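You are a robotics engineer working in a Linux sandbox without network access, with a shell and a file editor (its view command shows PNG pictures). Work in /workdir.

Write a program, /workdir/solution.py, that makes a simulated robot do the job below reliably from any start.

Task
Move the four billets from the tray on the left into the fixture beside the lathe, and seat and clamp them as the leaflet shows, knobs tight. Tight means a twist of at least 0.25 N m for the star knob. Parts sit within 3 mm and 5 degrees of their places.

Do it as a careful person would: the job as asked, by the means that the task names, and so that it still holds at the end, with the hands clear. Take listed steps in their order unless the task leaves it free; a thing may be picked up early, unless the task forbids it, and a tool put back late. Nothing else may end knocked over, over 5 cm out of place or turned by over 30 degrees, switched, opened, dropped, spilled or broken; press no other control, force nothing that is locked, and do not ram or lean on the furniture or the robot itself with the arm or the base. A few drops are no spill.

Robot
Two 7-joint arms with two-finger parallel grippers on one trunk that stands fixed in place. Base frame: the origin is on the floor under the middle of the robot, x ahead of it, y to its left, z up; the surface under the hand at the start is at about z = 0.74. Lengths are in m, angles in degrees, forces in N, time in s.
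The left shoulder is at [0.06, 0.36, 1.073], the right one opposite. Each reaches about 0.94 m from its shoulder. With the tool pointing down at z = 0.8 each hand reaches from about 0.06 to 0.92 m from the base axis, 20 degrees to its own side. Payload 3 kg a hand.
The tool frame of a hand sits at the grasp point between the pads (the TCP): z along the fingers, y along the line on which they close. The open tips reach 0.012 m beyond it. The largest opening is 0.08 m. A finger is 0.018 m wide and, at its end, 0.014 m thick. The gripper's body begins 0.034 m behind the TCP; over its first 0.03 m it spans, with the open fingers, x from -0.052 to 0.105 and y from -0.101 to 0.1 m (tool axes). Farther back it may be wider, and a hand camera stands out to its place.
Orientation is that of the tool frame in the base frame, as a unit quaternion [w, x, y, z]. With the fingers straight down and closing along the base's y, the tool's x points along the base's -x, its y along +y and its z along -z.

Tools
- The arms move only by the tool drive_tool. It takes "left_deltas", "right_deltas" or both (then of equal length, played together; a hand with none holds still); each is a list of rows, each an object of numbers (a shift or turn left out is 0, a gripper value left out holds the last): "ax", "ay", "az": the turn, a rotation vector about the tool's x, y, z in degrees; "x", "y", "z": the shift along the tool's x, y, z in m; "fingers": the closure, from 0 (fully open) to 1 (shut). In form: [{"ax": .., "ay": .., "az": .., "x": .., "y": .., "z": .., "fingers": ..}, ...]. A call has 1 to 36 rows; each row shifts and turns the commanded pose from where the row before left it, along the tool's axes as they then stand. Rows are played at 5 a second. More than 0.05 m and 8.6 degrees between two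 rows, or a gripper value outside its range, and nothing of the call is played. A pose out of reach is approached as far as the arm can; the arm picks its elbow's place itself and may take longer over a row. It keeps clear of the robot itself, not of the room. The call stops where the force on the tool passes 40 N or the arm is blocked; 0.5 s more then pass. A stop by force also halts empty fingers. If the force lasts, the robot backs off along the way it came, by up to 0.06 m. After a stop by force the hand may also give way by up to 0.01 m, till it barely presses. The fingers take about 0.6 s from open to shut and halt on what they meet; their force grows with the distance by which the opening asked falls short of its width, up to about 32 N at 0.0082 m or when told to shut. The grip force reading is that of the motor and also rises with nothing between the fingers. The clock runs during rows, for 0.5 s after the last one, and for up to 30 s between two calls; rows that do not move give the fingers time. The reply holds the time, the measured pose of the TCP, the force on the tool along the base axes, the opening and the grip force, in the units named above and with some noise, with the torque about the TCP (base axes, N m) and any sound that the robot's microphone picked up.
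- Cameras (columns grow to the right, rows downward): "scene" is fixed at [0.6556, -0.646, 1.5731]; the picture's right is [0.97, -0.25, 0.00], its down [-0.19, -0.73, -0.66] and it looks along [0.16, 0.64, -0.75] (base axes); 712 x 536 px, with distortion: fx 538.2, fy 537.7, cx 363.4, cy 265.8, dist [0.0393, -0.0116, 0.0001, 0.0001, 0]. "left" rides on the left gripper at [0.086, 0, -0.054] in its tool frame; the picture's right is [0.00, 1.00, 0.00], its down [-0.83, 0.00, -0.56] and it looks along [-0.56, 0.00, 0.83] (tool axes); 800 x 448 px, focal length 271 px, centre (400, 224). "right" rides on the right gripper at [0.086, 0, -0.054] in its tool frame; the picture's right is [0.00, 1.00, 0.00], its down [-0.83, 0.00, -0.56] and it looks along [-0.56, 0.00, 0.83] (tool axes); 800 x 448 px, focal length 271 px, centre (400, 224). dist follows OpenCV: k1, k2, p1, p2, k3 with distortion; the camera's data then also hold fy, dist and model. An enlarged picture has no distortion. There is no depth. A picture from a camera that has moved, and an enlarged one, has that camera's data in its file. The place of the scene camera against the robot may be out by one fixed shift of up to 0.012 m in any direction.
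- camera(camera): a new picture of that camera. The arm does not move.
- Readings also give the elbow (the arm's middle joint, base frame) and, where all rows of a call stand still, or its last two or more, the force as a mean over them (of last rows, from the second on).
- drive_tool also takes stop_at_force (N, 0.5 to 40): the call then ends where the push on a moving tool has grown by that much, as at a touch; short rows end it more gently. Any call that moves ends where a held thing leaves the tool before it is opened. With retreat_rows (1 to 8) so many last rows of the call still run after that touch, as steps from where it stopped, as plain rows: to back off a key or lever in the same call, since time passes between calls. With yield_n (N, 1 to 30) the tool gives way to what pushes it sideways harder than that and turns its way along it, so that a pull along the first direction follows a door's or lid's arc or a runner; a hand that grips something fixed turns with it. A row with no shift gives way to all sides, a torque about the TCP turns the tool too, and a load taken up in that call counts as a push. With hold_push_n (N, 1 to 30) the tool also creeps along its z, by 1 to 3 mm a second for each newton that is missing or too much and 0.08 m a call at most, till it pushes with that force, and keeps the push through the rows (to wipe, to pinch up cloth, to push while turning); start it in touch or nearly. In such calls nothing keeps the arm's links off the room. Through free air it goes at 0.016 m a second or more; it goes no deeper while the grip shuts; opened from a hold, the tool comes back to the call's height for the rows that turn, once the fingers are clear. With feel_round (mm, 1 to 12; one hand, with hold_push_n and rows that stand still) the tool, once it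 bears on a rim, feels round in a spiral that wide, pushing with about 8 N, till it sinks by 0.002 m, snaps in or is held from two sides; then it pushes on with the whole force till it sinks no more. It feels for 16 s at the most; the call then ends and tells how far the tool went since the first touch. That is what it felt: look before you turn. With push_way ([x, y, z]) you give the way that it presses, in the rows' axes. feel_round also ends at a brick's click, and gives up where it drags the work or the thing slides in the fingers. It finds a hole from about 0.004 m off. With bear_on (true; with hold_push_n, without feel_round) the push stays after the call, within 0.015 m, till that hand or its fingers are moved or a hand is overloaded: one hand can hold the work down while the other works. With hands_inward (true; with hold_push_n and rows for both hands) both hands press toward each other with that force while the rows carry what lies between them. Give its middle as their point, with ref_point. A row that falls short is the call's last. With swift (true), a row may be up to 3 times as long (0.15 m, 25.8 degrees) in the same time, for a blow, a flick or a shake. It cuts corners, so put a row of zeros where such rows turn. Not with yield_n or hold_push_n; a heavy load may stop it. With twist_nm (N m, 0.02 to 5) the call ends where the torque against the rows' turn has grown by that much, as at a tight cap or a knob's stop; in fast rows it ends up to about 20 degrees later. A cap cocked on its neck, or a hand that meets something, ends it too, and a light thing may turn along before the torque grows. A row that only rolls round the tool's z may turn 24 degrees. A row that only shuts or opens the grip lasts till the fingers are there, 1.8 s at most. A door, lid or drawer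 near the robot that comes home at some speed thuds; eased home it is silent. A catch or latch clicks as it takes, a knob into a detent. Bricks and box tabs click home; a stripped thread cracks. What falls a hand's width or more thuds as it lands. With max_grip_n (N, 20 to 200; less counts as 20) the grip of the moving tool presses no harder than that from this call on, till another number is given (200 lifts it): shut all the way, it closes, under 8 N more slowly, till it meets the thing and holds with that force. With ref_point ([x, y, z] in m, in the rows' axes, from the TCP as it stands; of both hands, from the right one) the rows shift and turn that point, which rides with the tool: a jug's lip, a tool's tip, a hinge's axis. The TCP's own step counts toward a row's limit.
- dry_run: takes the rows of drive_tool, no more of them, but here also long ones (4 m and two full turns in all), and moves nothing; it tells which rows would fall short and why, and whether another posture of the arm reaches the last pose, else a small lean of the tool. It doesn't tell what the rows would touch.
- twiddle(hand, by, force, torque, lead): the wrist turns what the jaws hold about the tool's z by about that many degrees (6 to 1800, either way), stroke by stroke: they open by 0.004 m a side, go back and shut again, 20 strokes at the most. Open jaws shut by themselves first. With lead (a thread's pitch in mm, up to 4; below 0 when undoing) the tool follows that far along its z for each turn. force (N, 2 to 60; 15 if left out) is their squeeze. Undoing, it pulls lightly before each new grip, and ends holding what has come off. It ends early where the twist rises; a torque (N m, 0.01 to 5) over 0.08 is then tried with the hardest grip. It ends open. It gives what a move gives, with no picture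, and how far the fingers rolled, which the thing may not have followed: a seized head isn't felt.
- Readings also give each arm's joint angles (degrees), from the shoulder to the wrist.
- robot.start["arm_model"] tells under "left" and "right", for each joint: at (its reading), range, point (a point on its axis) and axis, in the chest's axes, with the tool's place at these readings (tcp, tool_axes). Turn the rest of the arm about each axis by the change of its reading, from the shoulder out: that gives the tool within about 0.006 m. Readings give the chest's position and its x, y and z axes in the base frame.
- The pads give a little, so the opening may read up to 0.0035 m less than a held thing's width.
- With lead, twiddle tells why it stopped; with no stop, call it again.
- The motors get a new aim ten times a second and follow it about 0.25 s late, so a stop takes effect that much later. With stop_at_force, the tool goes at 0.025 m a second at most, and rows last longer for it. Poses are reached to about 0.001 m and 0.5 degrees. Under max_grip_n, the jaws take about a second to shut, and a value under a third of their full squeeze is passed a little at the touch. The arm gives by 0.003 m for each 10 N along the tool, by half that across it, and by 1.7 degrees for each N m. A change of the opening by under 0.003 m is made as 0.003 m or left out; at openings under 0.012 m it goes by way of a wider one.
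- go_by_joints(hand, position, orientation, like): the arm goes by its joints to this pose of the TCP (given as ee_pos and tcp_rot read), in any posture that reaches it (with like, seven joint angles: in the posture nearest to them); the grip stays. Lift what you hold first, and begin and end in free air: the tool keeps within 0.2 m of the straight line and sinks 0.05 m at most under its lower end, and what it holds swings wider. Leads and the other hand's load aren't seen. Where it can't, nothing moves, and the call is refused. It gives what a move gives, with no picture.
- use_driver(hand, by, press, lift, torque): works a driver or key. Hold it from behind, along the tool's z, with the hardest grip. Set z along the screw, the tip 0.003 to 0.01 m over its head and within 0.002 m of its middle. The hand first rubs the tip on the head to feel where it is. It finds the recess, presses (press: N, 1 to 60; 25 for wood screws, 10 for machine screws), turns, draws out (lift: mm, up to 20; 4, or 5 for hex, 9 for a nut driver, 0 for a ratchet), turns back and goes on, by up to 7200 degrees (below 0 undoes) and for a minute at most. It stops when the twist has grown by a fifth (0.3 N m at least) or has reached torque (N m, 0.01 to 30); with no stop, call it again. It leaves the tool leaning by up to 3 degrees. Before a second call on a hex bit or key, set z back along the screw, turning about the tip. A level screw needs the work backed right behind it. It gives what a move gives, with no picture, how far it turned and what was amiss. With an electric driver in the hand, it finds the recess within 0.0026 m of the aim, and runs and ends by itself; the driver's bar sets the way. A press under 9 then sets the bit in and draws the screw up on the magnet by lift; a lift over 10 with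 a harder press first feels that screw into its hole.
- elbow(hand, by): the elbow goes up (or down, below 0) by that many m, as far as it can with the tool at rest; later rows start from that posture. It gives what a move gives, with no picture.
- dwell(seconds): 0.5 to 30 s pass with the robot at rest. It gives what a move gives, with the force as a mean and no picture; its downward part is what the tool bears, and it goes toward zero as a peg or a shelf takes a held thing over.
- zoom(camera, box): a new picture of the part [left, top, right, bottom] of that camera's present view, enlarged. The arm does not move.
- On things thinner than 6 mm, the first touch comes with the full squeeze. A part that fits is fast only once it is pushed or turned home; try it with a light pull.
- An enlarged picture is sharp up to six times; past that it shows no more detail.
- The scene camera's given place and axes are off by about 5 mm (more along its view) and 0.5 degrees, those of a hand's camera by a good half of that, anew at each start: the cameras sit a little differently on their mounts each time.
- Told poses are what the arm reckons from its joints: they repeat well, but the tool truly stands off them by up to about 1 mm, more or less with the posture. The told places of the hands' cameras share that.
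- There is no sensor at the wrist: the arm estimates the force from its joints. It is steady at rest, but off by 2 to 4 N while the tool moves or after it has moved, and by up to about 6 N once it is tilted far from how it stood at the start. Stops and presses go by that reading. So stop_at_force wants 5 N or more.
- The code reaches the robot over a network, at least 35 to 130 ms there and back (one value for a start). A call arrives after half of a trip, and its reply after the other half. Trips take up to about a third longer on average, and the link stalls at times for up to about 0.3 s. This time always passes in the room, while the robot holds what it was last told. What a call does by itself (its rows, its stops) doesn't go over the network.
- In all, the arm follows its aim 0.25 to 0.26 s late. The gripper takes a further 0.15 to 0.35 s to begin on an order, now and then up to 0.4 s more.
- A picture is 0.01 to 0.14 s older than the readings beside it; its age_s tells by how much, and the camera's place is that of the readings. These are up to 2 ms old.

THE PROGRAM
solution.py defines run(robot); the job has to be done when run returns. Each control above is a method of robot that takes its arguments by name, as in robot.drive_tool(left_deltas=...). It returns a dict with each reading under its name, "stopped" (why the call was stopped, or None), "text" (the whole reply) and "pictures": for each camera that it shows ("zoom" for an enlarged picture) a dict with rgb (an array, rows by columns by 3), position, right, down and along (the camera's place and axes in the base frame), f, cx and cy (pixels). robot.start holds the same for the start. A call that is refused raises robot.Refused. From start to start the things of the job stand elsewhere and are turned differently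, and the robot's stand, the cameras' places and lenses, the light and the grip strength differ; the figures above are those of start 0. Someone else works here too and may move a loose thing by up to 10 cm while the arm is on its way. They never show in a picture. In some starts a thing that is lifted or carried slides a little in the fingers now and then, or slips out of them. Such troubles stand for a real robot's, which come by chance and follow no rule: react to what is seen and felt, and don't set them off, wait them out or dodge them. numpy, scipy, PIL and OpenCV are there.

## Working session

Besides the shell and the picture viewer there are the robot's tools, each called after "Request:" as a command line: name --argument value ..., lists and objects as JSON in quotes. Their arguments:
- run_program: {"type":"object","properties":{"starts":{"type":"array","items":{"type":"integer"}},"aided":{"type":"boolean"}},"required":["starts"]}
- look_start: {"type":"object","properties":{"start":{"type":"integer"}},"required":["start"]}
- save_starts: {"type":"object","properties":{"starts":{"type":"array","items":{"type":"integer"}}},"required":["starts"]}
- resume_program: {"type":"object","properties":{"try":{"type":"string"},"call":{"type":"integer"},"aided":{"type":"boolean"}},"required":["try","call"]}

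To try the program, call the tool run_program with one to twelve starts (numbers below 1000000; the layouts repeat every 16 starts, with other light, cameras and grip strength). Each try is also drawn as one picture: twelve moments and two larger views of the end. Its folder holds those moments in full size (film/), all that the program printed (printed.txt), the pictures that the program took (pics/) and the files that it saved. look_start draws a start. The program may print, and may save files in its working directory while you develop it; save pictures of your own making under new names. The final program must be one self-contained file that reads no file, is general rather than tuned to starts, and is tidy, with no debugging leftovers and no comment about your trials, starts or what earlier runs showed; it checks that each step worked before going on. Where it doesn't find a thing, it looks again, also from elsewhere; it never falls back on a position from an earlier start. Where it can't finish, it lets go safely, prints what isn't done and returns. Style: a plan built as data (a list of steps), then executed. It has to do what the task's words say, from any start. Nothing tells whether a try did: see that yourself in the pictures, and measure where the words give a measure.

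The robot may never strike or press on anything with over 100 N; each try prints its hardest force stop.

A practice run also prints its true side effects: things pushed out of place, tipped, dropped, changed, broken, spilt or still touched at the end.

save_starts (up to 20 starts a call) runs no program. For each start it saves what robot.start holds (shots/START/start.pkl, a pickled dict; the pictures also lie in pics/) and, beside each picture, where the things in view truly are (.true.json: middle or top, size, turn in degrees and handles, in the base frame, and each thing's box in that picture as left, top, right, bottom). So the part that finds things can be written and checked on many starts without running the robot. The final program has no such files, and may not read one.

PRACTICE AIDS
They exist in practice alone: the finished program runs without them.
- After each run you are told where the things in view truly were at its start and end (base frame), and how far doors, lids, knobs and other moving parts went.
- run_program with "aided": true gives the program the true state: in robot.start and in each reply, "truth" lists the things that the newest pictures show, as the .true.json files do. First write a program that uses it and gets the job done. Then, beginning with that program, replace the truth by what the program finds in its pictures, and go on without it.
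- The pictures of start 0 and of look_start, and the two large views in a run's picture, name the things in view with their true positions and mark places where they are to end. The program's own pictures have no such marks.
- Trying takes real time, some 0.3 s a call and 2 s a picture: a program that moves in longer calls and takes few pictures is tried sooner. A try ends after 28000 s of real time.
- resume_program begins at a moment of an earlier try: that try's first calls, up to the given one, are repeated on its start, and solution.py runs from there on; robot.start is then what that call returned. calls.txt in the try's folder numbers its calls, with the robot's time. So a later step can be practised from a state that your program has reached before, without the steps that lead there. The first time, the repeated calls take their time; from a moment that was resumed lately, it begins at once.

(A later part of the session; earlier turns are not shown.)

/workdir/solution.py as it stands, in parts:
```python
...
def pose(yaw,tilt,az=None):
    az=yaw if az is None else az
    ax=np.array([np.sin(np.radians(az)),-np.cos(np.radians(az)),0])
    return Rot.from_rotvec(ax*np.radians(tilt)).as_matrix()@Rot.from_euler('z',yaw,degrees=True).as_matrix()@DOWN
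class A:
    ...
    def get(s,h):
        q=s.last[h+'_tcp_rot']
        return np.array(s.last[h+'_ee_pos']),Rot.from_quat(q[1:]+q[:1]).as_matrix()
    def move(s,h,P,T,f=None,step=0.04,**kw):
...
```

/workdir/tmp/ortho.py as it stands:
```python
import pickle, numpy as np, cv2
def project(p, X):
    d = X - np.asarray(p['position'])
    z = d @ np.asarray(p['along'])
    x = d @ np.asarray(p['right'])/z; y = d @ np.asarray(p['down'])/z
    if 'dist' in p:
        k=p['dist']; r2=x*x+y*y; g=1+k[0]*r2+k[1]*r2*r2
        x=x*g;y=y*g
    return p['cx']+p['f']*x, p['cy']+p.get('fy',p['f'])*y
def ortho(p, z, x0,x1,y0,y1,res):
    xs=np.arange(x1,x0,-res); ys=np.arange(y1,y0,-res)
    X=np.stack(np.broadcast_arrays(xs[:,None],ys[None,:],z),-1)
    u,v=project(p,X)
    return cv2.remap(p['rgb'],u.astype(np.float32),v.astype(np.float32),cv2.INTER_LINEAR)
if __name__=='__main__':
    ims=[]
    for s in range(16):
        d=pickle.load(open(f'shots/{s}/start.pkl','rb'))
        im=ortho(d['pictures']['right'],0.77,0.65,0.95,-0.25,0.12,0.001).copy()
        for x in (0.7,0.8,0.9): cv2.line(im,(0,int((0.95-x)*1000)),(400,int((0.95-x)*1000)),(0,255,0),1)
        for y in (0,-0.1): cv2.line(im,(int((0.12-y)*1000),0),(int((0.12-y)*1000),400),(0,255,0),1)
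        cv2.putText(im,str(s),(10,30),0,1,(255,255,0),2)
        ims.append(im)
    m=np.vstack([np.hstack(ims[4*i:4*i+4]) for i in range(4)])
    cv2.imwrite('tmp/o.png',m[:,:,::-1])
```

View /workdir/runs/003_start0/pics/003_right.png

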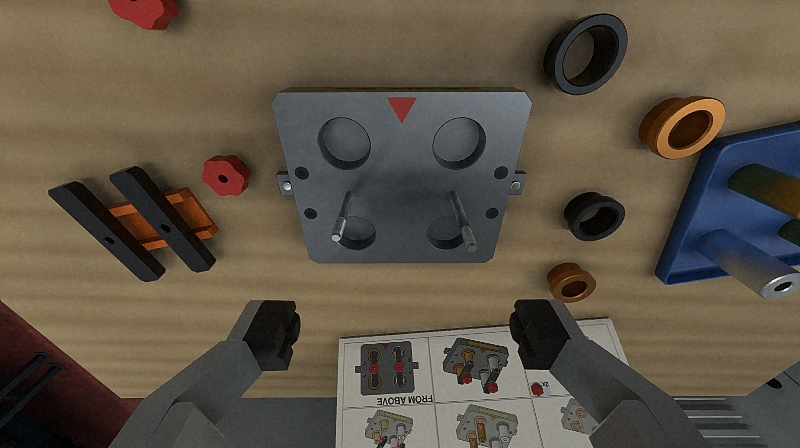

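View /workdir/runs/003_start0/pics/004_zoom.png

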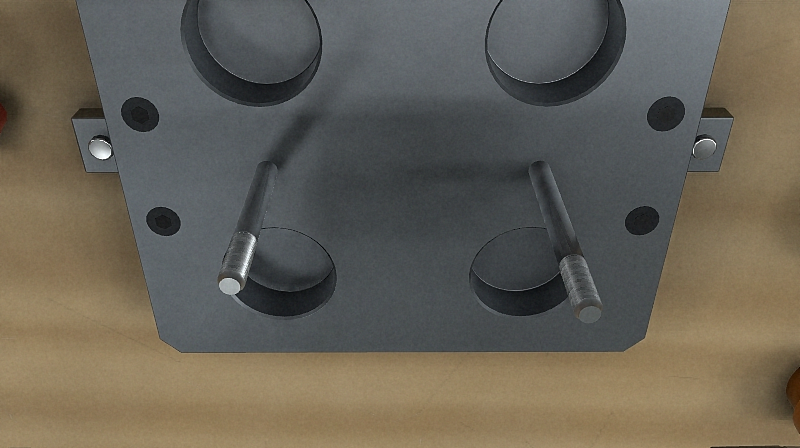

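View /workdir/runs/003_start0/pics/007_right.png

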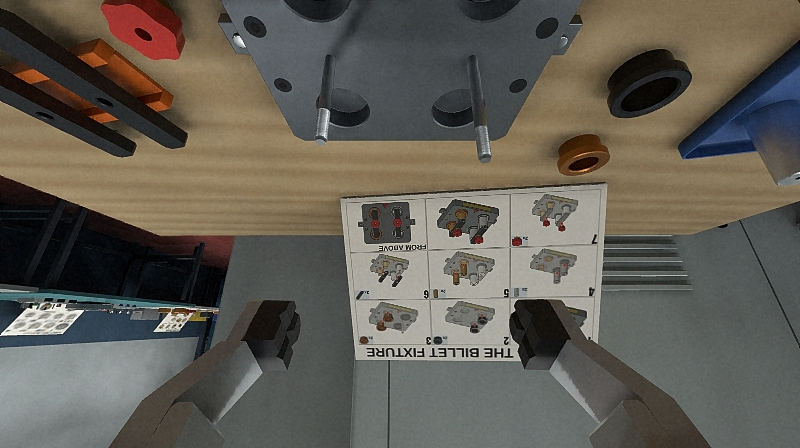

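View /workdir/runs/003_start0/pics/010_right.png

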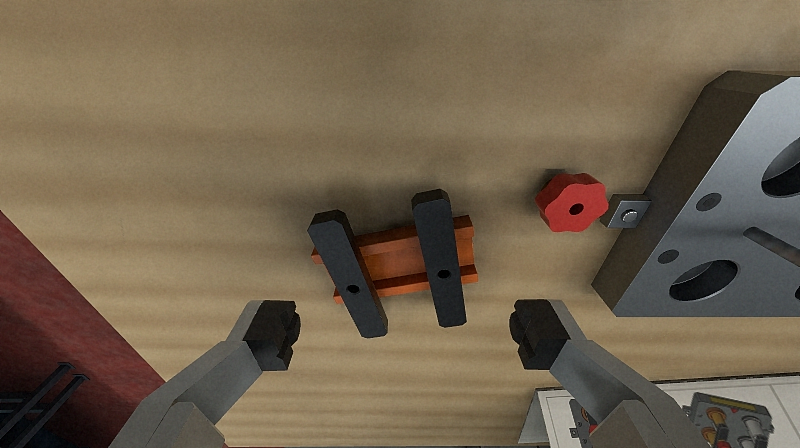

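View /workdir/runs/003_start0/pics/012_right.png

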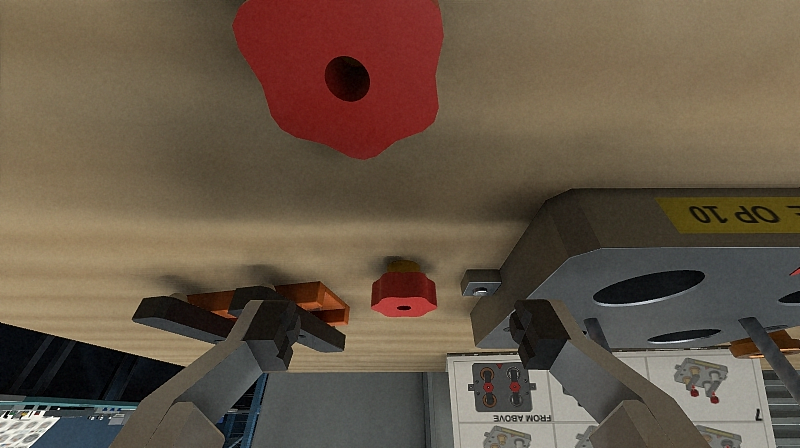

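View /workdir/runs/003_start0/pics/016_left.png

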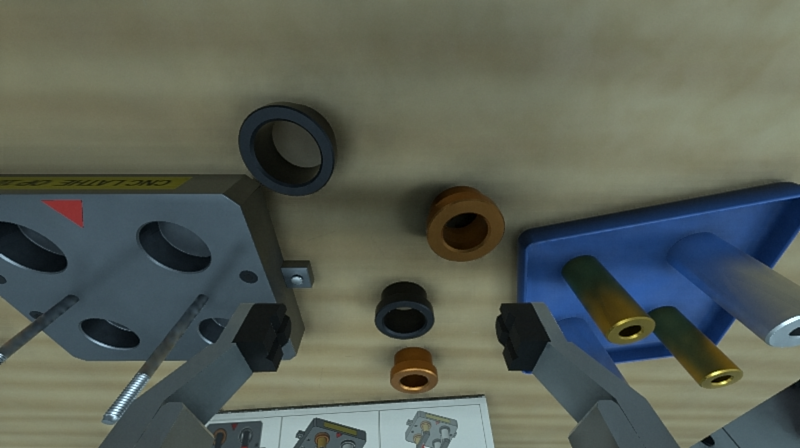

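View /workdir/runs/003_start0/pics/021_left.png

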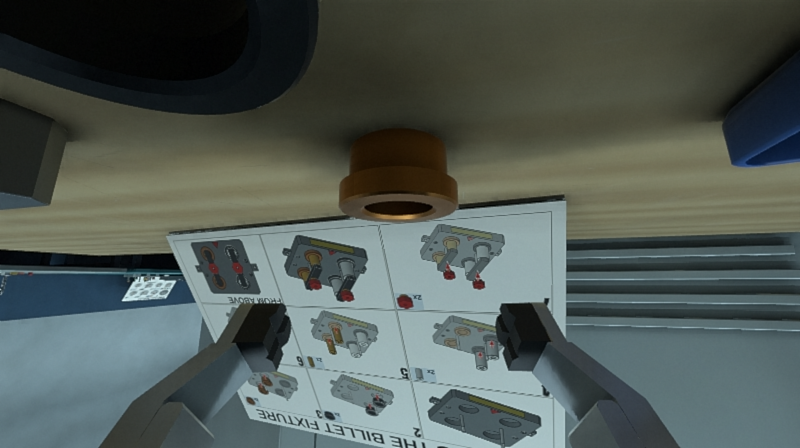

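View /workdir/runs/003_start0/pics/028_left.png

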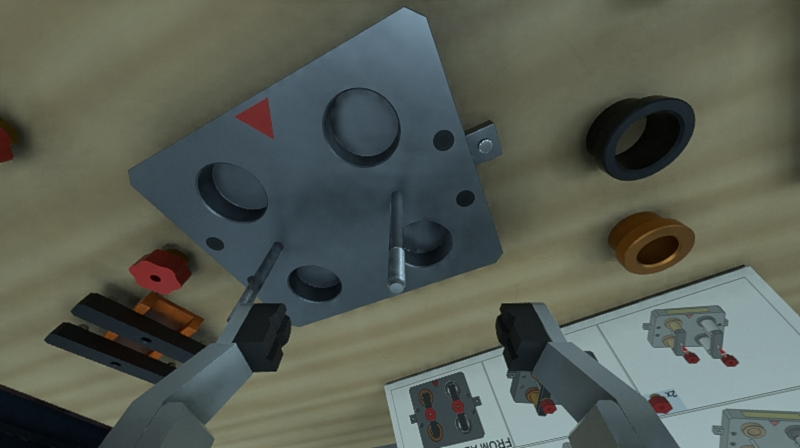

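```bash
cd /workdir; sed -n '1,/^def run/p' solution.py | head -n -1 > tmp/base0.py; cp tmp/base0.py solution.py; cat >> solution.py <<'EOF'
def run(robot):
    a=A(robot)
    a.move('right',[0.6,-0.3,1.05],pose(0,0))
    a.move('left',[0.6,0.3,1.1],pose(-90,0))
    a.move('left',[0.6,0.15,1.13],pose(-90,56))
    out=[]
    for yaw,f in ((0,0),(90,0),(90,0.35),(180,1.0)):
        if yaw==180: a.move('right',[0.6,-0.3,1.05],pose(135,0),f)
        a.move('right',[0.6,-0.3,1.05],pose(yaw,0),f)
        a.move('right',[0.6,-0.3,1.05],pose(yaw,0),f)
        r=robot.zoom(camera='left',box=[300,164,500,276])
        out.append((r['pictures']['zoom'],a.get('right')))
    pickle.dump(out,open('hand.pkl','wb'))
EOF
```

```text
(no output)
```

Request:
run_program --starts '[0]'

```text
start 0: the program ran to its end; ended at 18 s after 16 calls; force stops 0; side effects: none; picture: runs/004_start0/film.png
truly, at the start (base frame, m): black seat bush middle [0.667, 0.09, 0.754], turned -76.0 degrees; long aluminium billet middle [0.754, 0.39, 0.781], turned -77.0 degrees; black seat bush middle [0.815, 0.157, 0.754], turned -118.0 degrees; long aluminium billet middle [0.858, 0.326, 0.781], turned -77.0 degrees; strap clamp middle [0.82, -0.298, 0.759], turned -77.0 degrees; bronze seat bush middle [0.721, 0.197, 0.754], turned -86.0 degrees; short brass billet middle [0.774, 0.306, 0.775], turned -77.0 degrees; bronze seat bush middle [0.917, 0.168, 0.754], turned -96.0 degrees; short brass billet middle [0.838, 0.41, 0.775], turned -77.0 degrees; strap clamp middle [0.836, -0.367, 0.759], turned -77.0 degrees; star knob middle [0.63, -0.232, 0.753], turned -57.0 degrees; star knob middle [0.765, -0.219, 0.753], turned -89.0 degrees; blue billet tray middle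 [0.806, 0.358, 0.75], turned -77.0 degrees; strap rest middle [0.828, -0.333, 0.748], turned -77.0 degrees
truly, at the end (base frame, m): black seat bush middle [0.667, 0.09, 0.754], turned -76.0 degrees; long aluminium billet middle [0.754, 0.39, 0.781], turned -77.0 degrees; black seat bush middle [0.815, 0.157, 0.754], turned -118.0 degrees; long aluminium billet middle [0.858, 0.326, 0.781], turned -77.0 degrees; strap clamp middle [0.82, -0.298, 0.759], turned -77.0 degrees; bronze seat bush middle [0.721, 0.197, 0.754], turned -86.0 degrees; short brass billet middle [0.774, 0.306, 0.775], turned -77.0 degrees; bronze seat bush middle [0.917, 0.168, 0.754], turned -96.0 degrees; short brass billet middle [0.838, 0.41, 0.775], turned -77.0 degrees; strap clamp middle [0.836, -0.367, 0.759], turned -77.0 degrees; star knob middle [0.63, -0.232, 0.753], turned -57.0 degrees; star knob middle [0.765, -0.219, 0.753], turned -89.0 degrees; strap rest middle [0.828, -0.333, 0.748], turned -77.0 degrees
right to [ 0.6  -0.3   1.05] err [-0.6  0.4 -0.1] [0.11 0.11 0.11] None [5.2, 0.4, 1.1, 121.2, 0.2, 58.4, 6.2] [0.7, -1.5, -1.1] [] 1.2
left to [0.6 0.3 1.1] err [ 0.6 -0.1 -0.4] [-0.16 -0.16 -0.08] None [6.4, -1.9, -0.1, 116.6, 0.2, 65.1, -83.9] [-0.3, -0.7, 0.1] [] 4.3
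left to [0.6  0.15 1.13] err [-0.4  0.3  0.1] [ 0.19  0.07 -0.22] None [7.7, 0.6, -0.6, 118.5, 61.6, 68.9, -111.6] [0.6, 2.9, 0.0] [] 6.4
right to [ 0.6  -0.3   1.05] err [-0.2 -0.2  0.2] [0. 0. 0.] None [5.2, 0.5, 1.1, 121.2, 0.0, 58.4, 6.4] [0.1, -0.4, -1.3] [] 7.1
right to [ 0.6  -0.3   1.05] err [-0.2 -0.1  0.2] [0. 0. 0.] None [5.2, 0.5, 1.1, 121.2, 0.0, 58.4, 6.4] [0.1, -0.4, -1.3] [] 7.9
right to [ 0.6  -0.3   1.05] err [0.1 0.4 0. ] [-0.16  0.16  0.32] None [4.7, 0.6, 1.7, 121.0, -0.1, 58.5, -83.9] [-0.7, -1.4, 1.0] [] 10.9
right to [ 0.6  -0.3   1.05] err [ 0.   0.3 -0.1] [ 0.32 -0.   -0.4 ] None [4.7, 0.5, 1.6, 121.2, 0.5, 58.3, -83.6] [-0.4, -0.9, 0.2] [] 11.7
right to [ 0.6  -0.3   1.05] err [-0.3 -0.6  0. ] [-0.16 -0.32  0.08] None [4.7, 0.3, 1.6, 121.5, -0.3, 57.9, -83.6] [-0.5, 0.0, 0.6] [] 13.1
right to [ 0.6  -0.3   1.05] err [0.6 0.5 0.2] [-0.08  0.08  0.08] None [4.7, 0.6, 1.7, 120.9, -0.1, 58.6, -83.7] [-0.3, -0.8, 0.3] [] 13.8
right to [ 0.6  -0.3   1.05] err [ 0.3 -0.5  0.1] [-0.21  0.09  0.23] None [4.4, 0.6, 1.9, 121.0, -0.2, 58.5, -128.7] [0.0, -1.6, -1.4] [] 15.7
right to [ 0.6  -0.3   1.05] err [-0.4 -0.1 -0.5] [0.34 0.11 0.11] None [4.2, 0.5, 2.1, 121.2, 0.3, 58.4, -174.0] [-1.3, -3.0, -0.2] [] 17.4
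right to [ 0.6  -0.3   1.05] err [-0.2  0.5  0.8] [ 0.34  0.11 -0.11] None [4.2, 0.5, 2.1, 121.1, 0.3, 58.5, -173.7] [-0.3, -2.7, -1.6] [] 18.2
```

```bash
cd /workdir; cat > tmp/h.py <<'EOF'
import pickle,sys,numpy as np,cv2
sys.path.insert(0,'tmp')
from ortho import project
out=pickle.load(open('runs/004_start0/hand.pkl','rb'))
ims=[]
for i,ax in ((0,0),(2,1)):
    p,(P,T)=out[i]
    res=0.0003
    a=np.arange(-0.12,0.13,res); z=np.arange(-0.15,0.02,res)
    X=P+a[None,:,None]*T[:,ax]+z[:,None,None]*T[:,2]
    u,v=project(p,X)
    im=cv2.remap(p['rgb'],u.astype(np.float32),v.astype(np.float32),cv2.INTER_LINEAR)
    im=(255*(im/255.)**0.6).astype(np.uint8)
    for k in range(-12,13,2):
        c=int((k/100+0.12)/res); cv2.line(im,(c,0),(c,900),(0,200,0),1); cv2.putText(im,str(k*10),(c,12),0,0.4,(255,255,0),1)
    for k in range(-14,2,2):
        c=int((k/100+0.15)/res); cv2.line(im,(0,c),(900,c),(0,200,0),1); cv2.putText(im,str(k*10),(0,c),0,0.4,(255,255,0),1)
    ims.append(im)
cv2.imwrite('tmp/o.png',np.vstack(ims)[:,:,::-1])
EOF
ls runs/004_start0; python3 tmp/h.py
```

```text
calls.txt
film
film.png
hand.pkl
pics
printed.txt
solution.py
```

View /workdir/tmp/o.png

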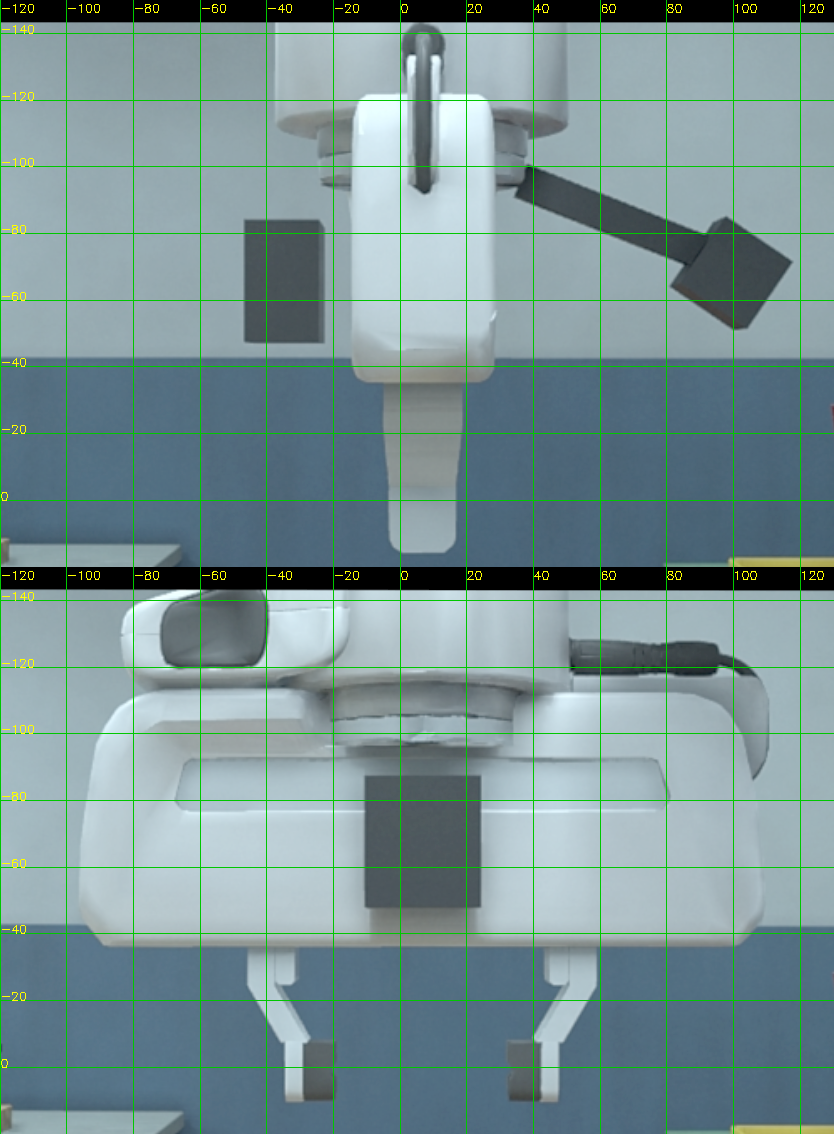

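```bash
cd /workdir
cp tmp/base0.py solution.py; cat >> solution.py <<'EOF'
CAM=np.array([0.086,0,-0.054]); ALONG=np.array([-0.563,0,0.8265])
def view(a,robot,h,target,yaw,tilt,dist,az=None,size=0.16):
    T=pose(yaw,tilt,az)
    P=np.array(target)-T@ALONG*dist-T@CAM
    if P[2]<0.9: print('low',P); 
    p,R=a.get(h)
    a.move(h,P,T)
    w=min(400,271*size/dist)
    r=robot.zoom(camera=h,box=[400-w,224-w*0.56,400+w,224+w*0.56])
    return (h,r['pictures']['zoom'],a.get(h),a.last[h+'_joint angles'],target)
def run(robot):
    a=A(robot)
    out=[]
    F=[0.778,-0.05,0.78]
    a.move('left',[0.5,0.45,1.05],pose(0,0))
    for yaw,tilt,dist,az in ((0,0,.24,0),(0,-25,.24,0),(60,-10,.24,60),(110,0,.24,0),(-60,-10,.24,-60),(-90,10,.24,20),(20,15,.3,20)):
        if yaw==-60: a.move('right',[0.7,-0.1,0.97],pose(20,0))
        out.append(view(a,robot,'right',F,yaw,tilt,dist,az,0.21))
    for tg,views in (([0.828,-0.333,0.76],((0,-10,.17),(70,0,.17),(-70,0,.17))),([0.63,-0.232,0.76],((0,-10,.15),(70,0,.15)))):
        for yaw,tilt,dist in views:
            out.append(view(a,robot,'right',tg,yaw,tilt,dist,None,0.13 if tg[0]>0.8 else 0.05))
    a.move('right',[0.5,-0.45,1.05],pose(0,0))
    for yaw,tilt,dist,az in ((0,0,.24,0),(0,-25,.24,0),(-60,-10,.24,-60),(-110,0,.24,0),(60,-10,.24,60),(-20,15,.3,-20)):
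        if yaw==60: a.move('left',[0.7,0.05,0.97],pose(-20,0))
        out.append(view(a,robot,'left',F,yaw,tilt,dist,az,0.21))
    for tg in ([0.667,0.09,0.76],[0.721,0.197,0.76],[0.754,0.39,0.81],[0.774,0.306,0.8]):
        for yaw,tilt,dist in ((0,-15,.2),(-60,0,.22)):
            out.append(view(a,robot,'left',tg,yaw,tilt,dist,None,0.07))
    pickle.dump(out,open('views.pkl','wb'))
EOF
```

```text
(no output)
```

Request:
run_program --starts '[0]'

```text
start 0: the program ran to its end; ended at 70 s after 56 calls; force stops 0; side effects: none; picture: runs/005_start0/film.png
truly, at the start (base frame, m): black seat bush middle [0.667, 0.09, 0.754], turned -76.0 degrees; long aluminium billet middle [0.754, 0.39, 0.781], turned -77.0 degrees; black seat bush middle [0.815, 0.157, 0.754], turned -118.0 degrees; long aluminium billet middle [0.858, 0.326, 0.781], turned -77.0 degrees; strap clamp middle [0.82, -0.298, 0.759], turned -77.0 degrees; bronze seat bush middle [0.721, 0.197, 0.754], turned -86.0 degrees; short brass billet middle [0.774, 0.306, 0.775], turned -77.0 degrees; bronze seat bush middle [0.917, 0.168, 0.754], turned -96.0 degrees; short brass billet middle [0.838, 0.41, 0.775], turned -77.0 degrees; strap clamp middle [0.836, -0.367, 0.759], turned -77.0 degrees; star knob middle [0.63, -0.232, 0.753], turned -57.0 degrees; star knob middle [0.765, -0.219, 0.753], turned -89.0 degrees; blue billet tray middle [0.806, 0.358, 0.75], turned -77.0 degrees; strap rest middle [0.828, -0.333, 0.748], turned -77.0 degrees
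truly, at the end (base frame, m): black seat bush middle [0.667, 0.09, 0.754], turned -76.0 degrees; long aluminium billet middle [0.754, 0.39, 0.781], turned -77.0 degrees; black seat bush middle [0.815, 0.157, 0.754], turned -118.0 degrees; long aluminium billet middle [0.858, 0.326, 0.781], turned -77.0 degrees; strap clamp middle [0.82, -0.298, 0.759], turned -77.0 degrees; bronze seat bush middle [0.721, 0.197, 0.754], turned -86.0 degrees; short brass billet middle [0.774, 0.306, 0.775], turned -77.0 degrees; bronze seat bush middle [0.917, 0.168, 0.754], turned -96.0 degrees; short brass billet middle [0.838, 0.41, 0.775], turned -77.0 degrees; strap clamp middle [0.836, -0.367, 0.759], turned -77.0 degrees; star knob middle [0.63, -0.232, 0.753], turned -57.0 degrees; star knob middle [0.765, -0.219, 0.753], turned -89.0 degrees; blue billet tray middle [0.806, 0.358, 0.75], turned -77.0 degrees
 0.72888 -0.05     0.92436] err [ 0.5 -0.6  0.3] [0.11 0.   0.  ] None [27.7, 56.2, 7.3, 53.3, -6.5, 70.9, 33.9] [-1.4, 0.2, 0.0] [] 42.0
left to [ 0.79449133 -0.05        0.9315936 ] err [-55.7  -0.5  -6.6] [  0.   -21.68   0.  ] None [28.2, 67.1, 7.6, 33.0, -5.3, 83.0, 32.1] [0.2, -1.1, 1.1] [] 43.0
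left to [ 0.76634705 -0.02981649  0.93069645] err [-27.3 -18.5  -5.1] [-3.5  -5.59 56.04] None [28.8, 69.4, 6.2, 28.3, -4.1, 85.7, 27.7] [-0.8, -0.4, -0.1] [] 43.9
left to [ 0.79480003 -0.0038423   0.92436   ] err [-52.2 -37.9   0.3] [ 3.39  1.9  94.91] None [28.5, 69.2, 5.7, 28.9, -4.3, 85.3, 16.2] [-1.6, 0.3, 0.9] [] 44.9
left to [0.7  0.05 0.97] err [ 0.1 -0.1 -0.1] [-0.13 -0.09  0.08] None [25.2, 34.4, 0.8, 84.1, -0.4, 61.4, 6.2] [-0.8, 0.1, -0.7] [] 46.6
left to [ 0.76634705 -0.07018351  0.93069645] err [-16.6  28.8   9.3] [  0.74  -2.33 -19.05] None [29.1, 70.0, -3.2, 25.7, 10.9, 86.1, 67.9] [-0.3, -0.3, 0.2] [] 49.2
left to [ 0.65558323 -0.00544394  0.94588522] err [ 0.   0.4 -0.8] [ 0.29 -0.34 -0.28] None [28.1, 27.4, 4.1, 104.2, -9.3, 34.0, 18.2] [-0.9, 0.3, -0.7] [] 51.8
low [0.67011293 0.09       0.87439213]
left to [0.67011293 0.09       0.87439213] err [-0.6 -0.5 -0.4] [-0.3   0.06  0.39] None [19.4, 41.6, 3.8, 84.5, 3.8, 67.7, 21.1] [0.1, -0.7, 0.1] [] 53.6
low [0.64807    0.12278772 0.88783   ]
left to [0.64807    0.12278772 0.88783   ] err [ 0.7 -0.5  1. ] [ 0.06  0.1  -0.16] None [10.7, 28.4, 12.1, 107.9, -8.2, 44.6, -33.0] [-0.2, -1.4, 0.0] [] 55.9
low [0.72411293 0.197      0.87439213]
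left to [0.72411293 0.197      0.87439213] err [-0.1  0.3 -0.2] [ 0.01 -0.07  0.11] None [12.2, 45.5, 1.0, 77.5, 2.8, 71.5, 11.9] [0.3, 0.2, 0.5] [] 58.1
low [0.70207    0.22978772 0.88783   ]
left to [0.70207    0.22978772 0.88783   ] err [ 0.6  0.2 -0.2] [ 0.06  0.1  -0.41] None [2.2, 31.5, 10.2, 102.6, -7.4, 46.6, -44.4] [-1.3, -0.8, 0.6] [] 60.4
left to [0.75711293 0.39       0.92439213] err [-1.6 -0.6  0.3] [-0.05 -0.18  0.47] None [-0.3, 45.0, -2.9, 70.6, 1.6, 79.2, -2.8] [0.3, -0.4, 0.1] [] 62.6
left to [0.73507    0.42278772 0.93783   ] err [0.4 0.7 0.6] [ 0.06  0.1  -0.26] None [-11.3, 30.6, 6.9, 95.5, -4.4, 54.3, -63.0] [0.2, -0.2, 0.0] [] 64.8
left to [0.77711293 0.306      0.91439213] err [-0.4  0.2  0. ] [ 0.16 -0.07  0.33] None [4.8, 51.9, -1.3, 59.8, 1.9, 83.2, 3.6] [0.0, 0.6, 0.3] [] 67.1
left to [0.75507    0.33878772 0.92783   ] err [ 0.1  0.  -0.2] [-0.26  0.02 -0.26] None [-5.3, 34.5, 8.5, 90.9, -5.6, 55.0, -55.4] [-0.9, 0.2, 0.1] [] 69.5
```

```bash
cd /workdir; python3 -c "
import pickle,numpy as np,cv2
V=pickle.load(open('runs/005_start0/views.pkl','rb'))
print(len(V))
for i,v in enumerate(V): print(i,v[0],v[1]['rgb'].shape,v[1]['f'],v[1]['cx'],v[1]['cy'])
def sheet(ids,name):
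    ims=[cv2.resize((255*(V[i][1]['rgb']/255.)**0.7).astype(np.uint8),(640,358)) for i in ids]
    cv2.imwrite(name,np.vstack([np.hstack(ims[k:k+2]) for k in range(0,len(ims),2)])[:,:,::-1])
sheet([1,3,6,7,8,10],'tmp/a.png'); sheet([18,20,21,22,24,12],'tmp/b.png')
"
```

```text
26
0 right (448, 800, 3) 456.7 400.0 224.0
1 right (448, 800, 3) 456.7 400.0 224.0
2 right (448, 800, 3) 456.7 400.0 224.0
3 right (448, 800, 3) 456.7 400.0 224.0
4 right (448, 800, 3) 456.7 400.0 224.0
5 right (448, 800, 3) 456.7 400.0 224.0
6 right (448, 800, 3) 570.9 400.0 224.0
7 right (448, 800, 3) 522.4 400.0 224.0
8 right (448, 800, 3) 522.4 400.0 224.0
9 right (448, 800, 3) 522.4 400.0 224.0
10 right (448, 800, 3) 1198.6 400.0 224.0
11 right (448, 800, 3) 1198.6 400.0 224.0
12 left (448, 800, 3) 456.7 400.0 224.0
13 left (448, 800, 3) 456.7 400.0 224.0
14 left (448, 800, 3) 456.7 400.0 224.0
15 left (448, 800, 3) 456.7 400.0 224.0
16 left (448, 800, 3) 456.7 400.0 224.0
17 left (448, 800, 3) 570.9 400.0 224.0
18 left (448, 800, 3) 1141.3 400.0 224.0
19 left (448, 800, 3) 1255.7 400.0 224.0
20 left (448, 800, 3) 1141.3 400.0 224.0
21 left (448, 800, 3) 1255.7 400.0 224.0
22 left (448, 800, 3) 1141.3 400.0 224.0
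23 left (448, 800, 3) 1255.7 400.0 224.0
24 left (448, 800, 3) 1141.3 400.0 224.0
25 left (448, 800, 3) 1255.7 400.0 224.0
```

View /workdir/tmp/a.png

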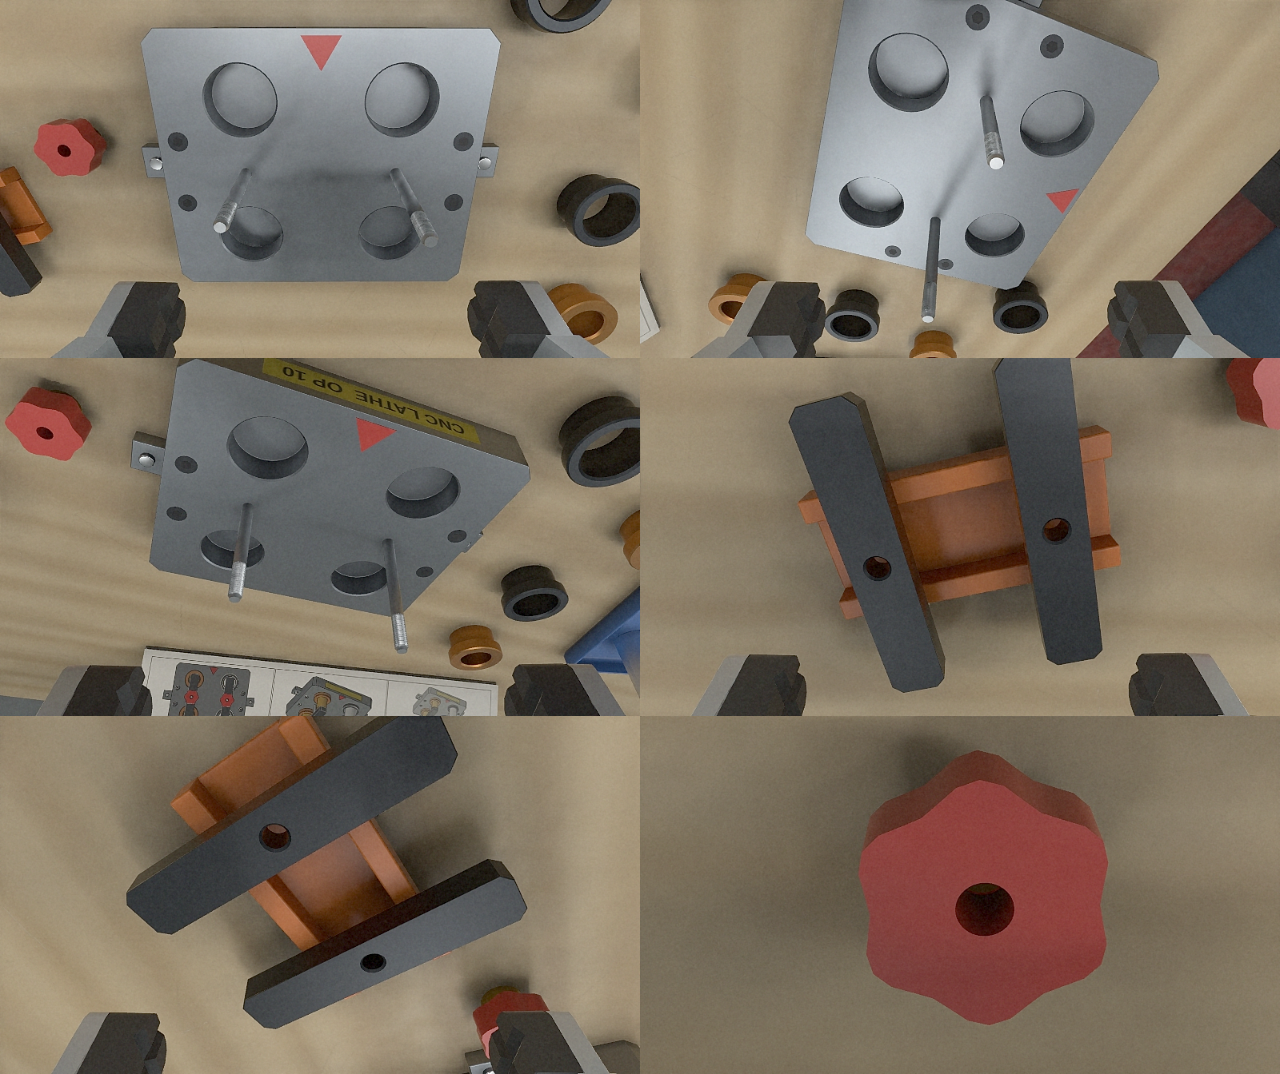

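View /workdir/tmp/b.png

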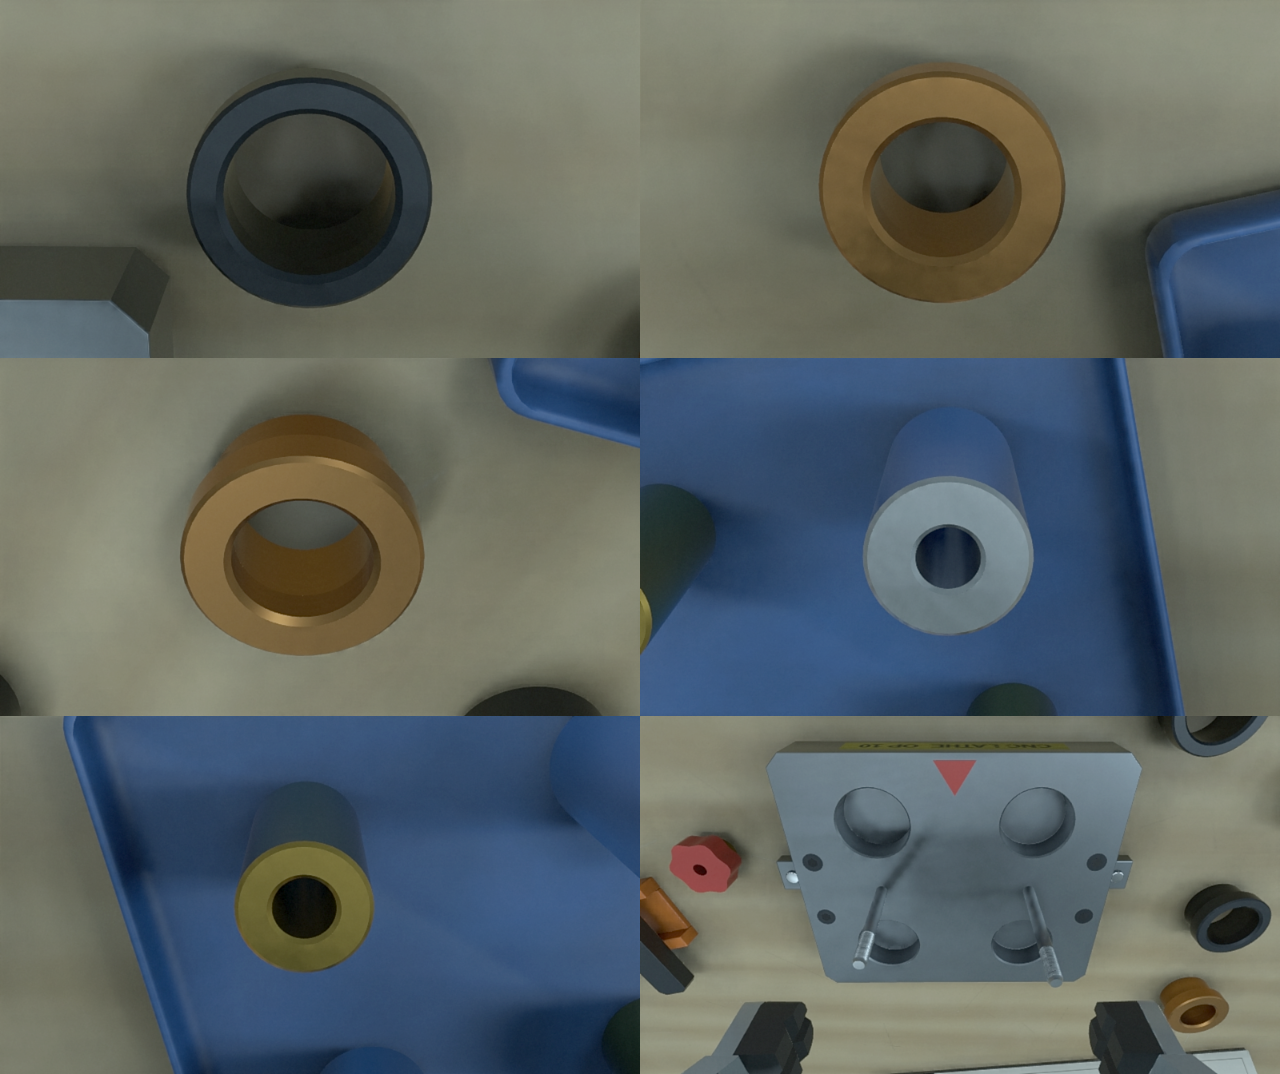

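```bash
cd /workdir; cat > tmp/fit.py <<'EOF'
import pickle,numpy as np,cv2
from scipy.spatial.transform import Rotation as Rot
from scipy.optimize import least_squares
from scipy.ndimage import map_coordinates
def cam(p,corr=np.zeros(6)):
    R=np.array([p['right'],p['down'],p['along']]).T
    u,_,vt=np.linalg.svd(R); R=u@vt
    return np.array(p['position'])+R@corr[:3], R@Rot.from_rotvec(corr[3:6]).as_matrix()
def proj(p,X,corr=np.zeros(6)):
    c,R=cam(p,corr); d=(X-c)@R
    f=p['f']*(1+(corr[6] if len(corr)>6 else 0))
    return np.stack([p['cx']-.5+f*d[:,0]/d[:,2],p['cy']-.5+f*d[:,1]/d[:,2]],1)
def circ(c,r,n=40):
    a=np.arange(n)*2*np.pi/n
    return np.c_[c[0]+r*np.cos(a),c[1]+r*np.sin(a),np.full(n,c[2])],np.c_[-np.sin(a),np.cos(a),0*a]
def seg(a,b,n=20):
    a=np.array(a,float);b=np.array(b,float);t=(np.arange(n)[:,None]+.5)/n*0.9+0.05
    return a+t*(b-a),np.tile((b-a)/np.linalg.norm(b-a),(n,1))
def cat(L): return np.vstack([l[0] for l in L]),np.vstack([l[1] for l in L])
def fixture(g):
    hx,hy,px,py,pr,sx,sy,sr,t0,t1,tw=g
    L=[]
    for a in(-1,1):
        L+=[seg((a*hx,-hy+.01,0),(a*hx,hy-.01,0)),seg((-hx+.01,a*hy,0),(hx-.01,a*hy,0)),seg((t0,a*tw,0),(t1,0,0),8)]
        for b in(-1,1): L+=[circ((a*px,b*py,0),pr),circ((a*sx,b*sy,0),sr,16)]
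    L+=[seg((t0,-tw,0),(t0,tw,0),8)]
    return cat(L)
def search(p,uv,n,rng):
    im=p.setdefault('sm',cv2.GaussianBlur(np.sqrt(p['rgb'].astype(np.float32)+4),(0,0),0.8))
    s=np.arange(-rng,rng+.01,.5)
    q=uv[:,None]+s[None,:,None]*n[:,None]
    pr=cv2.remap(im,q[...,0].astype(np.float32),q[...,1].astype(np.float32),cv2.INTER_LINEAR,borderMode=cv2.BORDER_REPLICATE)
    g=np.linalg.norm(pr[:,2:]-pr[:,:-2],axis=2); s=s[1:-1]
    k=np.clip(g.argmax(1),1,len(s)-2); i=np.arange(len(k))
    a,b,c=g[i,k-1],g[i,k],g[i,k+1]
    off=s[k]+.5*np.clip(.5*(a-c)/(a-2*b+c-1e-9),-1,1)
    ok=(b>0.25)&(b>=a)&(b>=c)&(uv[:,0]>3)&(uv[:,0]<796)&(uv[:,1]>3)&(uv[:,1]<444)
    return uv+off[:,None]*n,ok
def fit(pics,model,x,ranges,prior=None,free=None):
    x=np.array(x,float); free=np.arange(len(x)) if free is None else np.array(free)
    for rng in ranges:
        M=[]
        for i,p in enumerate(pics):
            X,T,corr=model(x,i); uv=proj(p,X,corr); t=proj(p,X+1e-4*T,corr)-uv
            n=t[:,::-1]*[1,-1]/np.linalg.norm(t,axis=1)[:,None]
            q,ok=search(p,uv,n,rng); M.append((q,n,ok))
        def f(y):
            z=x.copy(); z[free]=y; r=[]
            for i,(p,(q,n,ok)) in enumerate(zip(pics,M)):
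                X,T,corr=model(z,i); r.append((((proj(p,X,corr)-q)*n).sum(1))[ok])
            if prior: r.append(prior(z))
            return np.concatenate(r)
        r=least_squares(f,x[free],loss='cauchy',f_scale=max(.5,rng/6),x_scale=1e-3,max_nfev=15); x[free]=r.x
    print('med res',np.median(np.abs(r.fun)),len(r.fun))
    return x
def draw(p,X,corr):
    im=(255*(p['rgb']/255.)**0.7).astype(np.uint8).copy()
    for u,v in proj(p,X,corr): cv2.circle(im,(int(round(u)),int(round(v))),1,(0,255,0),-1)
    return im
def place(X,T,q):
    R=Rot.from_euler('z',q[3]).as_matrix()
    return X@R.T+q[:3],T@R.T
if __name__=='__main__':
    np.set_printoptions(precision=2,suppress=True,linewidth=160)
    V=pickle.load(open('runs/005_start0/views.pkl','rb'))
    res={}
    for hand,ids in (('right',range(7)),('left',range(12,18))):
        pics=[V[i][1] for i in ids]
        def model(x,i): return (*place(*fixture(x[11:]),x[:4]),x[4:11])
        x=np.r_[.778,-.05,.77,0,np.zeros(7),.088,.105,.048,.05,.0225,.022,.092,.0062,-.083,-.063,.011]
        x=fit(pics,model,x,[16,12,8],free=range(10),prior=lambda z:z[4:10]*100)
        x=fit(pics,model,x,[8,5,4,3,3],free=list(range(10))+list(range(11,22)))
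        print(hand,x[:4]*1000,x[4:11]*1000,x[11:]*1000)
        x2=fit(pics,model,x,[3,3])
        print(hand,x2[:4]*1000,x2[4:11]*1000,x2[11:]*1000)
        for i,p in enumerate(pics):
            y=fit([p],model,x,[3],free=[0,1,2,3]); print('  view',i,(y[:4]-x[:4])*1000)
        res[hand]=x
        if hand=='right': cv2.imwrite('tmp/a.png',np.vstack([draw(pics[i],*model(x,i)[::2]) for i in (1,3)])[:,:,::-1])
    pickle.dump(res,open('tmp/cal0.pkl','wb'))
EOF
time python3 tmp/fit.py | grep -v "^med res.* [0-9][0-9][0-9]$"
```

```text
med res 1.0794896234937115 2220
med res 0.2722648901917537 2027
right [779.43 -50.   769.06   2.84] [-2.6   2.41  1.56  2.85  5.06 -0.83  0.  ] [ 90.04 105.03  48.19  50.15  23.29  22.12  92.42   6.52 -86.42 -66.07  12.1 ]
med res 0.26779530910016136 2011
right [779.43 -50.   769.06   2.38] [-2.53  2.47  1.57  3.15  4.8  -0.44 -2.41] [ 90.24 105.25  48.3   50.26  23.35  22.17  92.63   6.54 -86.61 -66.22  12.12]
  view 0 [-0.12  0.36  0.13  0.33]
  view 1 [ 0.07 -0.28 -0.08  0.32]
  view 2 [ 0.07 -0.04  0.03 -0.26]
  view 3 [-0.09 -0.01 -0.14 -0.81]
  view 4 [0.   0.02 0.08 0.2 ]
  view 5 [-0.04  0.05 -0.04  0.56]
  view 6 [-0.02  0.05  0.17 -0.3 ]
med res 1.0537681077043322 1925
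med res 0.30589149323409354 1716
left [779.82 -50.57 770.8    3.12] [ 1.12  1.35 -1.58  7.31  8.21 -2.05  0.  ] [ 90.32 105.29  48.3   50.26  23.3   22.12  92.7    6.44 -86.43 -66.48  12.01]
med res 0.2999530355170982 1716
left [780.03 -50.71 770.2    5.74] [  0.66   2.08   0.98  10.88   9.86  -4.33 -14.94] [ 90.76 106.04  48.54  50.6   23.43  22.23  93.37   6.48 -86.84 -66.82  12.08]
  view 0 [-0.2  -0.19 -0.45 -0.41]
  view 1 [-0.14 -0.05  0.01  0.08]
  view 2 [0.07 0.22 0.02 0.33]
  view 3 [ 0.06  0.07  0.28 -0.42]
  view 4 [0.06 0.02 0.03 0.12]
  view 5 [ 0.07 -0.15 -0.03  0.72]
real	0m7.966s
user	0m13.965s
sys	0m0.326s
```

```bash
cd /workdir; cat > tmp/fit2.py <<'EOF'
import sys; sys.path.insert(0,'tmp')
from fit import *
np.set_printoptions(precision=2,suppress=True,linewidth=160)
V=pickle.load(open('runs/005_start0/views.pkl','rb')); C=pickle.load(open('tmp/cal0.pkl','rb'))
def ray(p,uv,corr):
    c,R=cam(p,corr); d=R@[(uv[0]+.5-p['cx'])/p['f'],(uv[1]+.5-p['cy'])/p['f'],1]; return c,d/np.linalg.norm(d)
def tri(obs):
    A=np.zeros((3,3));b=np.zeros(3)
    for i,uv in obs:
        c,d=ray(V[i][1],np.array(uv)*1.25,C[V[i][0]][4:11]); M=np.eye(3)-np.outer(d,d); A+=M;b+=M@c
    return np.linalg.solve(A,b)
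print('right stud',tri([(1,(219,227)),(3,(356,162)),(6,(234,240))])*1000)
print('left stud',tri([(1,(432,241)),(3,(288,318)),(6,(401,291))])*1000)
def ortho(i,cen,z,half,res):
    p=V[i][1]; a=np.arange(-half,half,res)
    X=np.stack(np.broadcast_arrays(cen[0]-a[:,None],cen[1]-a[None,:],z),-1).reshape(-1,3)
    uv=proj(p,X,C[V[i][0]][4:11]).reshape(len(a),len(a),2).astype(np.float32)
    im=cv2.remap(p['rgb'],uv[...,0],uv[...,1],cv2.INTER_CUBIC)
    im=(255*(im/255.)**0.6).astype(np.uint8)
    for k in np.arange(-60,61,5):
        c=int(round((k/1000+half)/res))
        cv2.line(im,(c,len(a)//2-5),(c,len(a)//2+5),(0,255,0),1); cv2.line(im,(len(a)//2-5,c),(len(a)//2+5,c),(0,255,0),1)
    return im
ims=[ortho(1,(.7314,-.1001),.769,.03,.000125),ortho(18,(.667,.09),.769,.03,.000125),ortho(20,(.721,.197),.769,.03,.000125),
ortho(22,(.754,.39),.82,.03,.000125),ortho(24,(.774,.306),.807,.03,.000125),ortho(10,(.63,-.232),.766,.03,.000125)]
cv2.imwrite('tmp/a.png',np.vstack([np.hstack(ims[:3]),np.hstack(ims[3:])])[:,:,::-1])
EOF
python3 tmp/fit2.py
```

```text
right stud [ 779.44 -100.48  839.53]
left stud [779.18   0.39 851.98]
```

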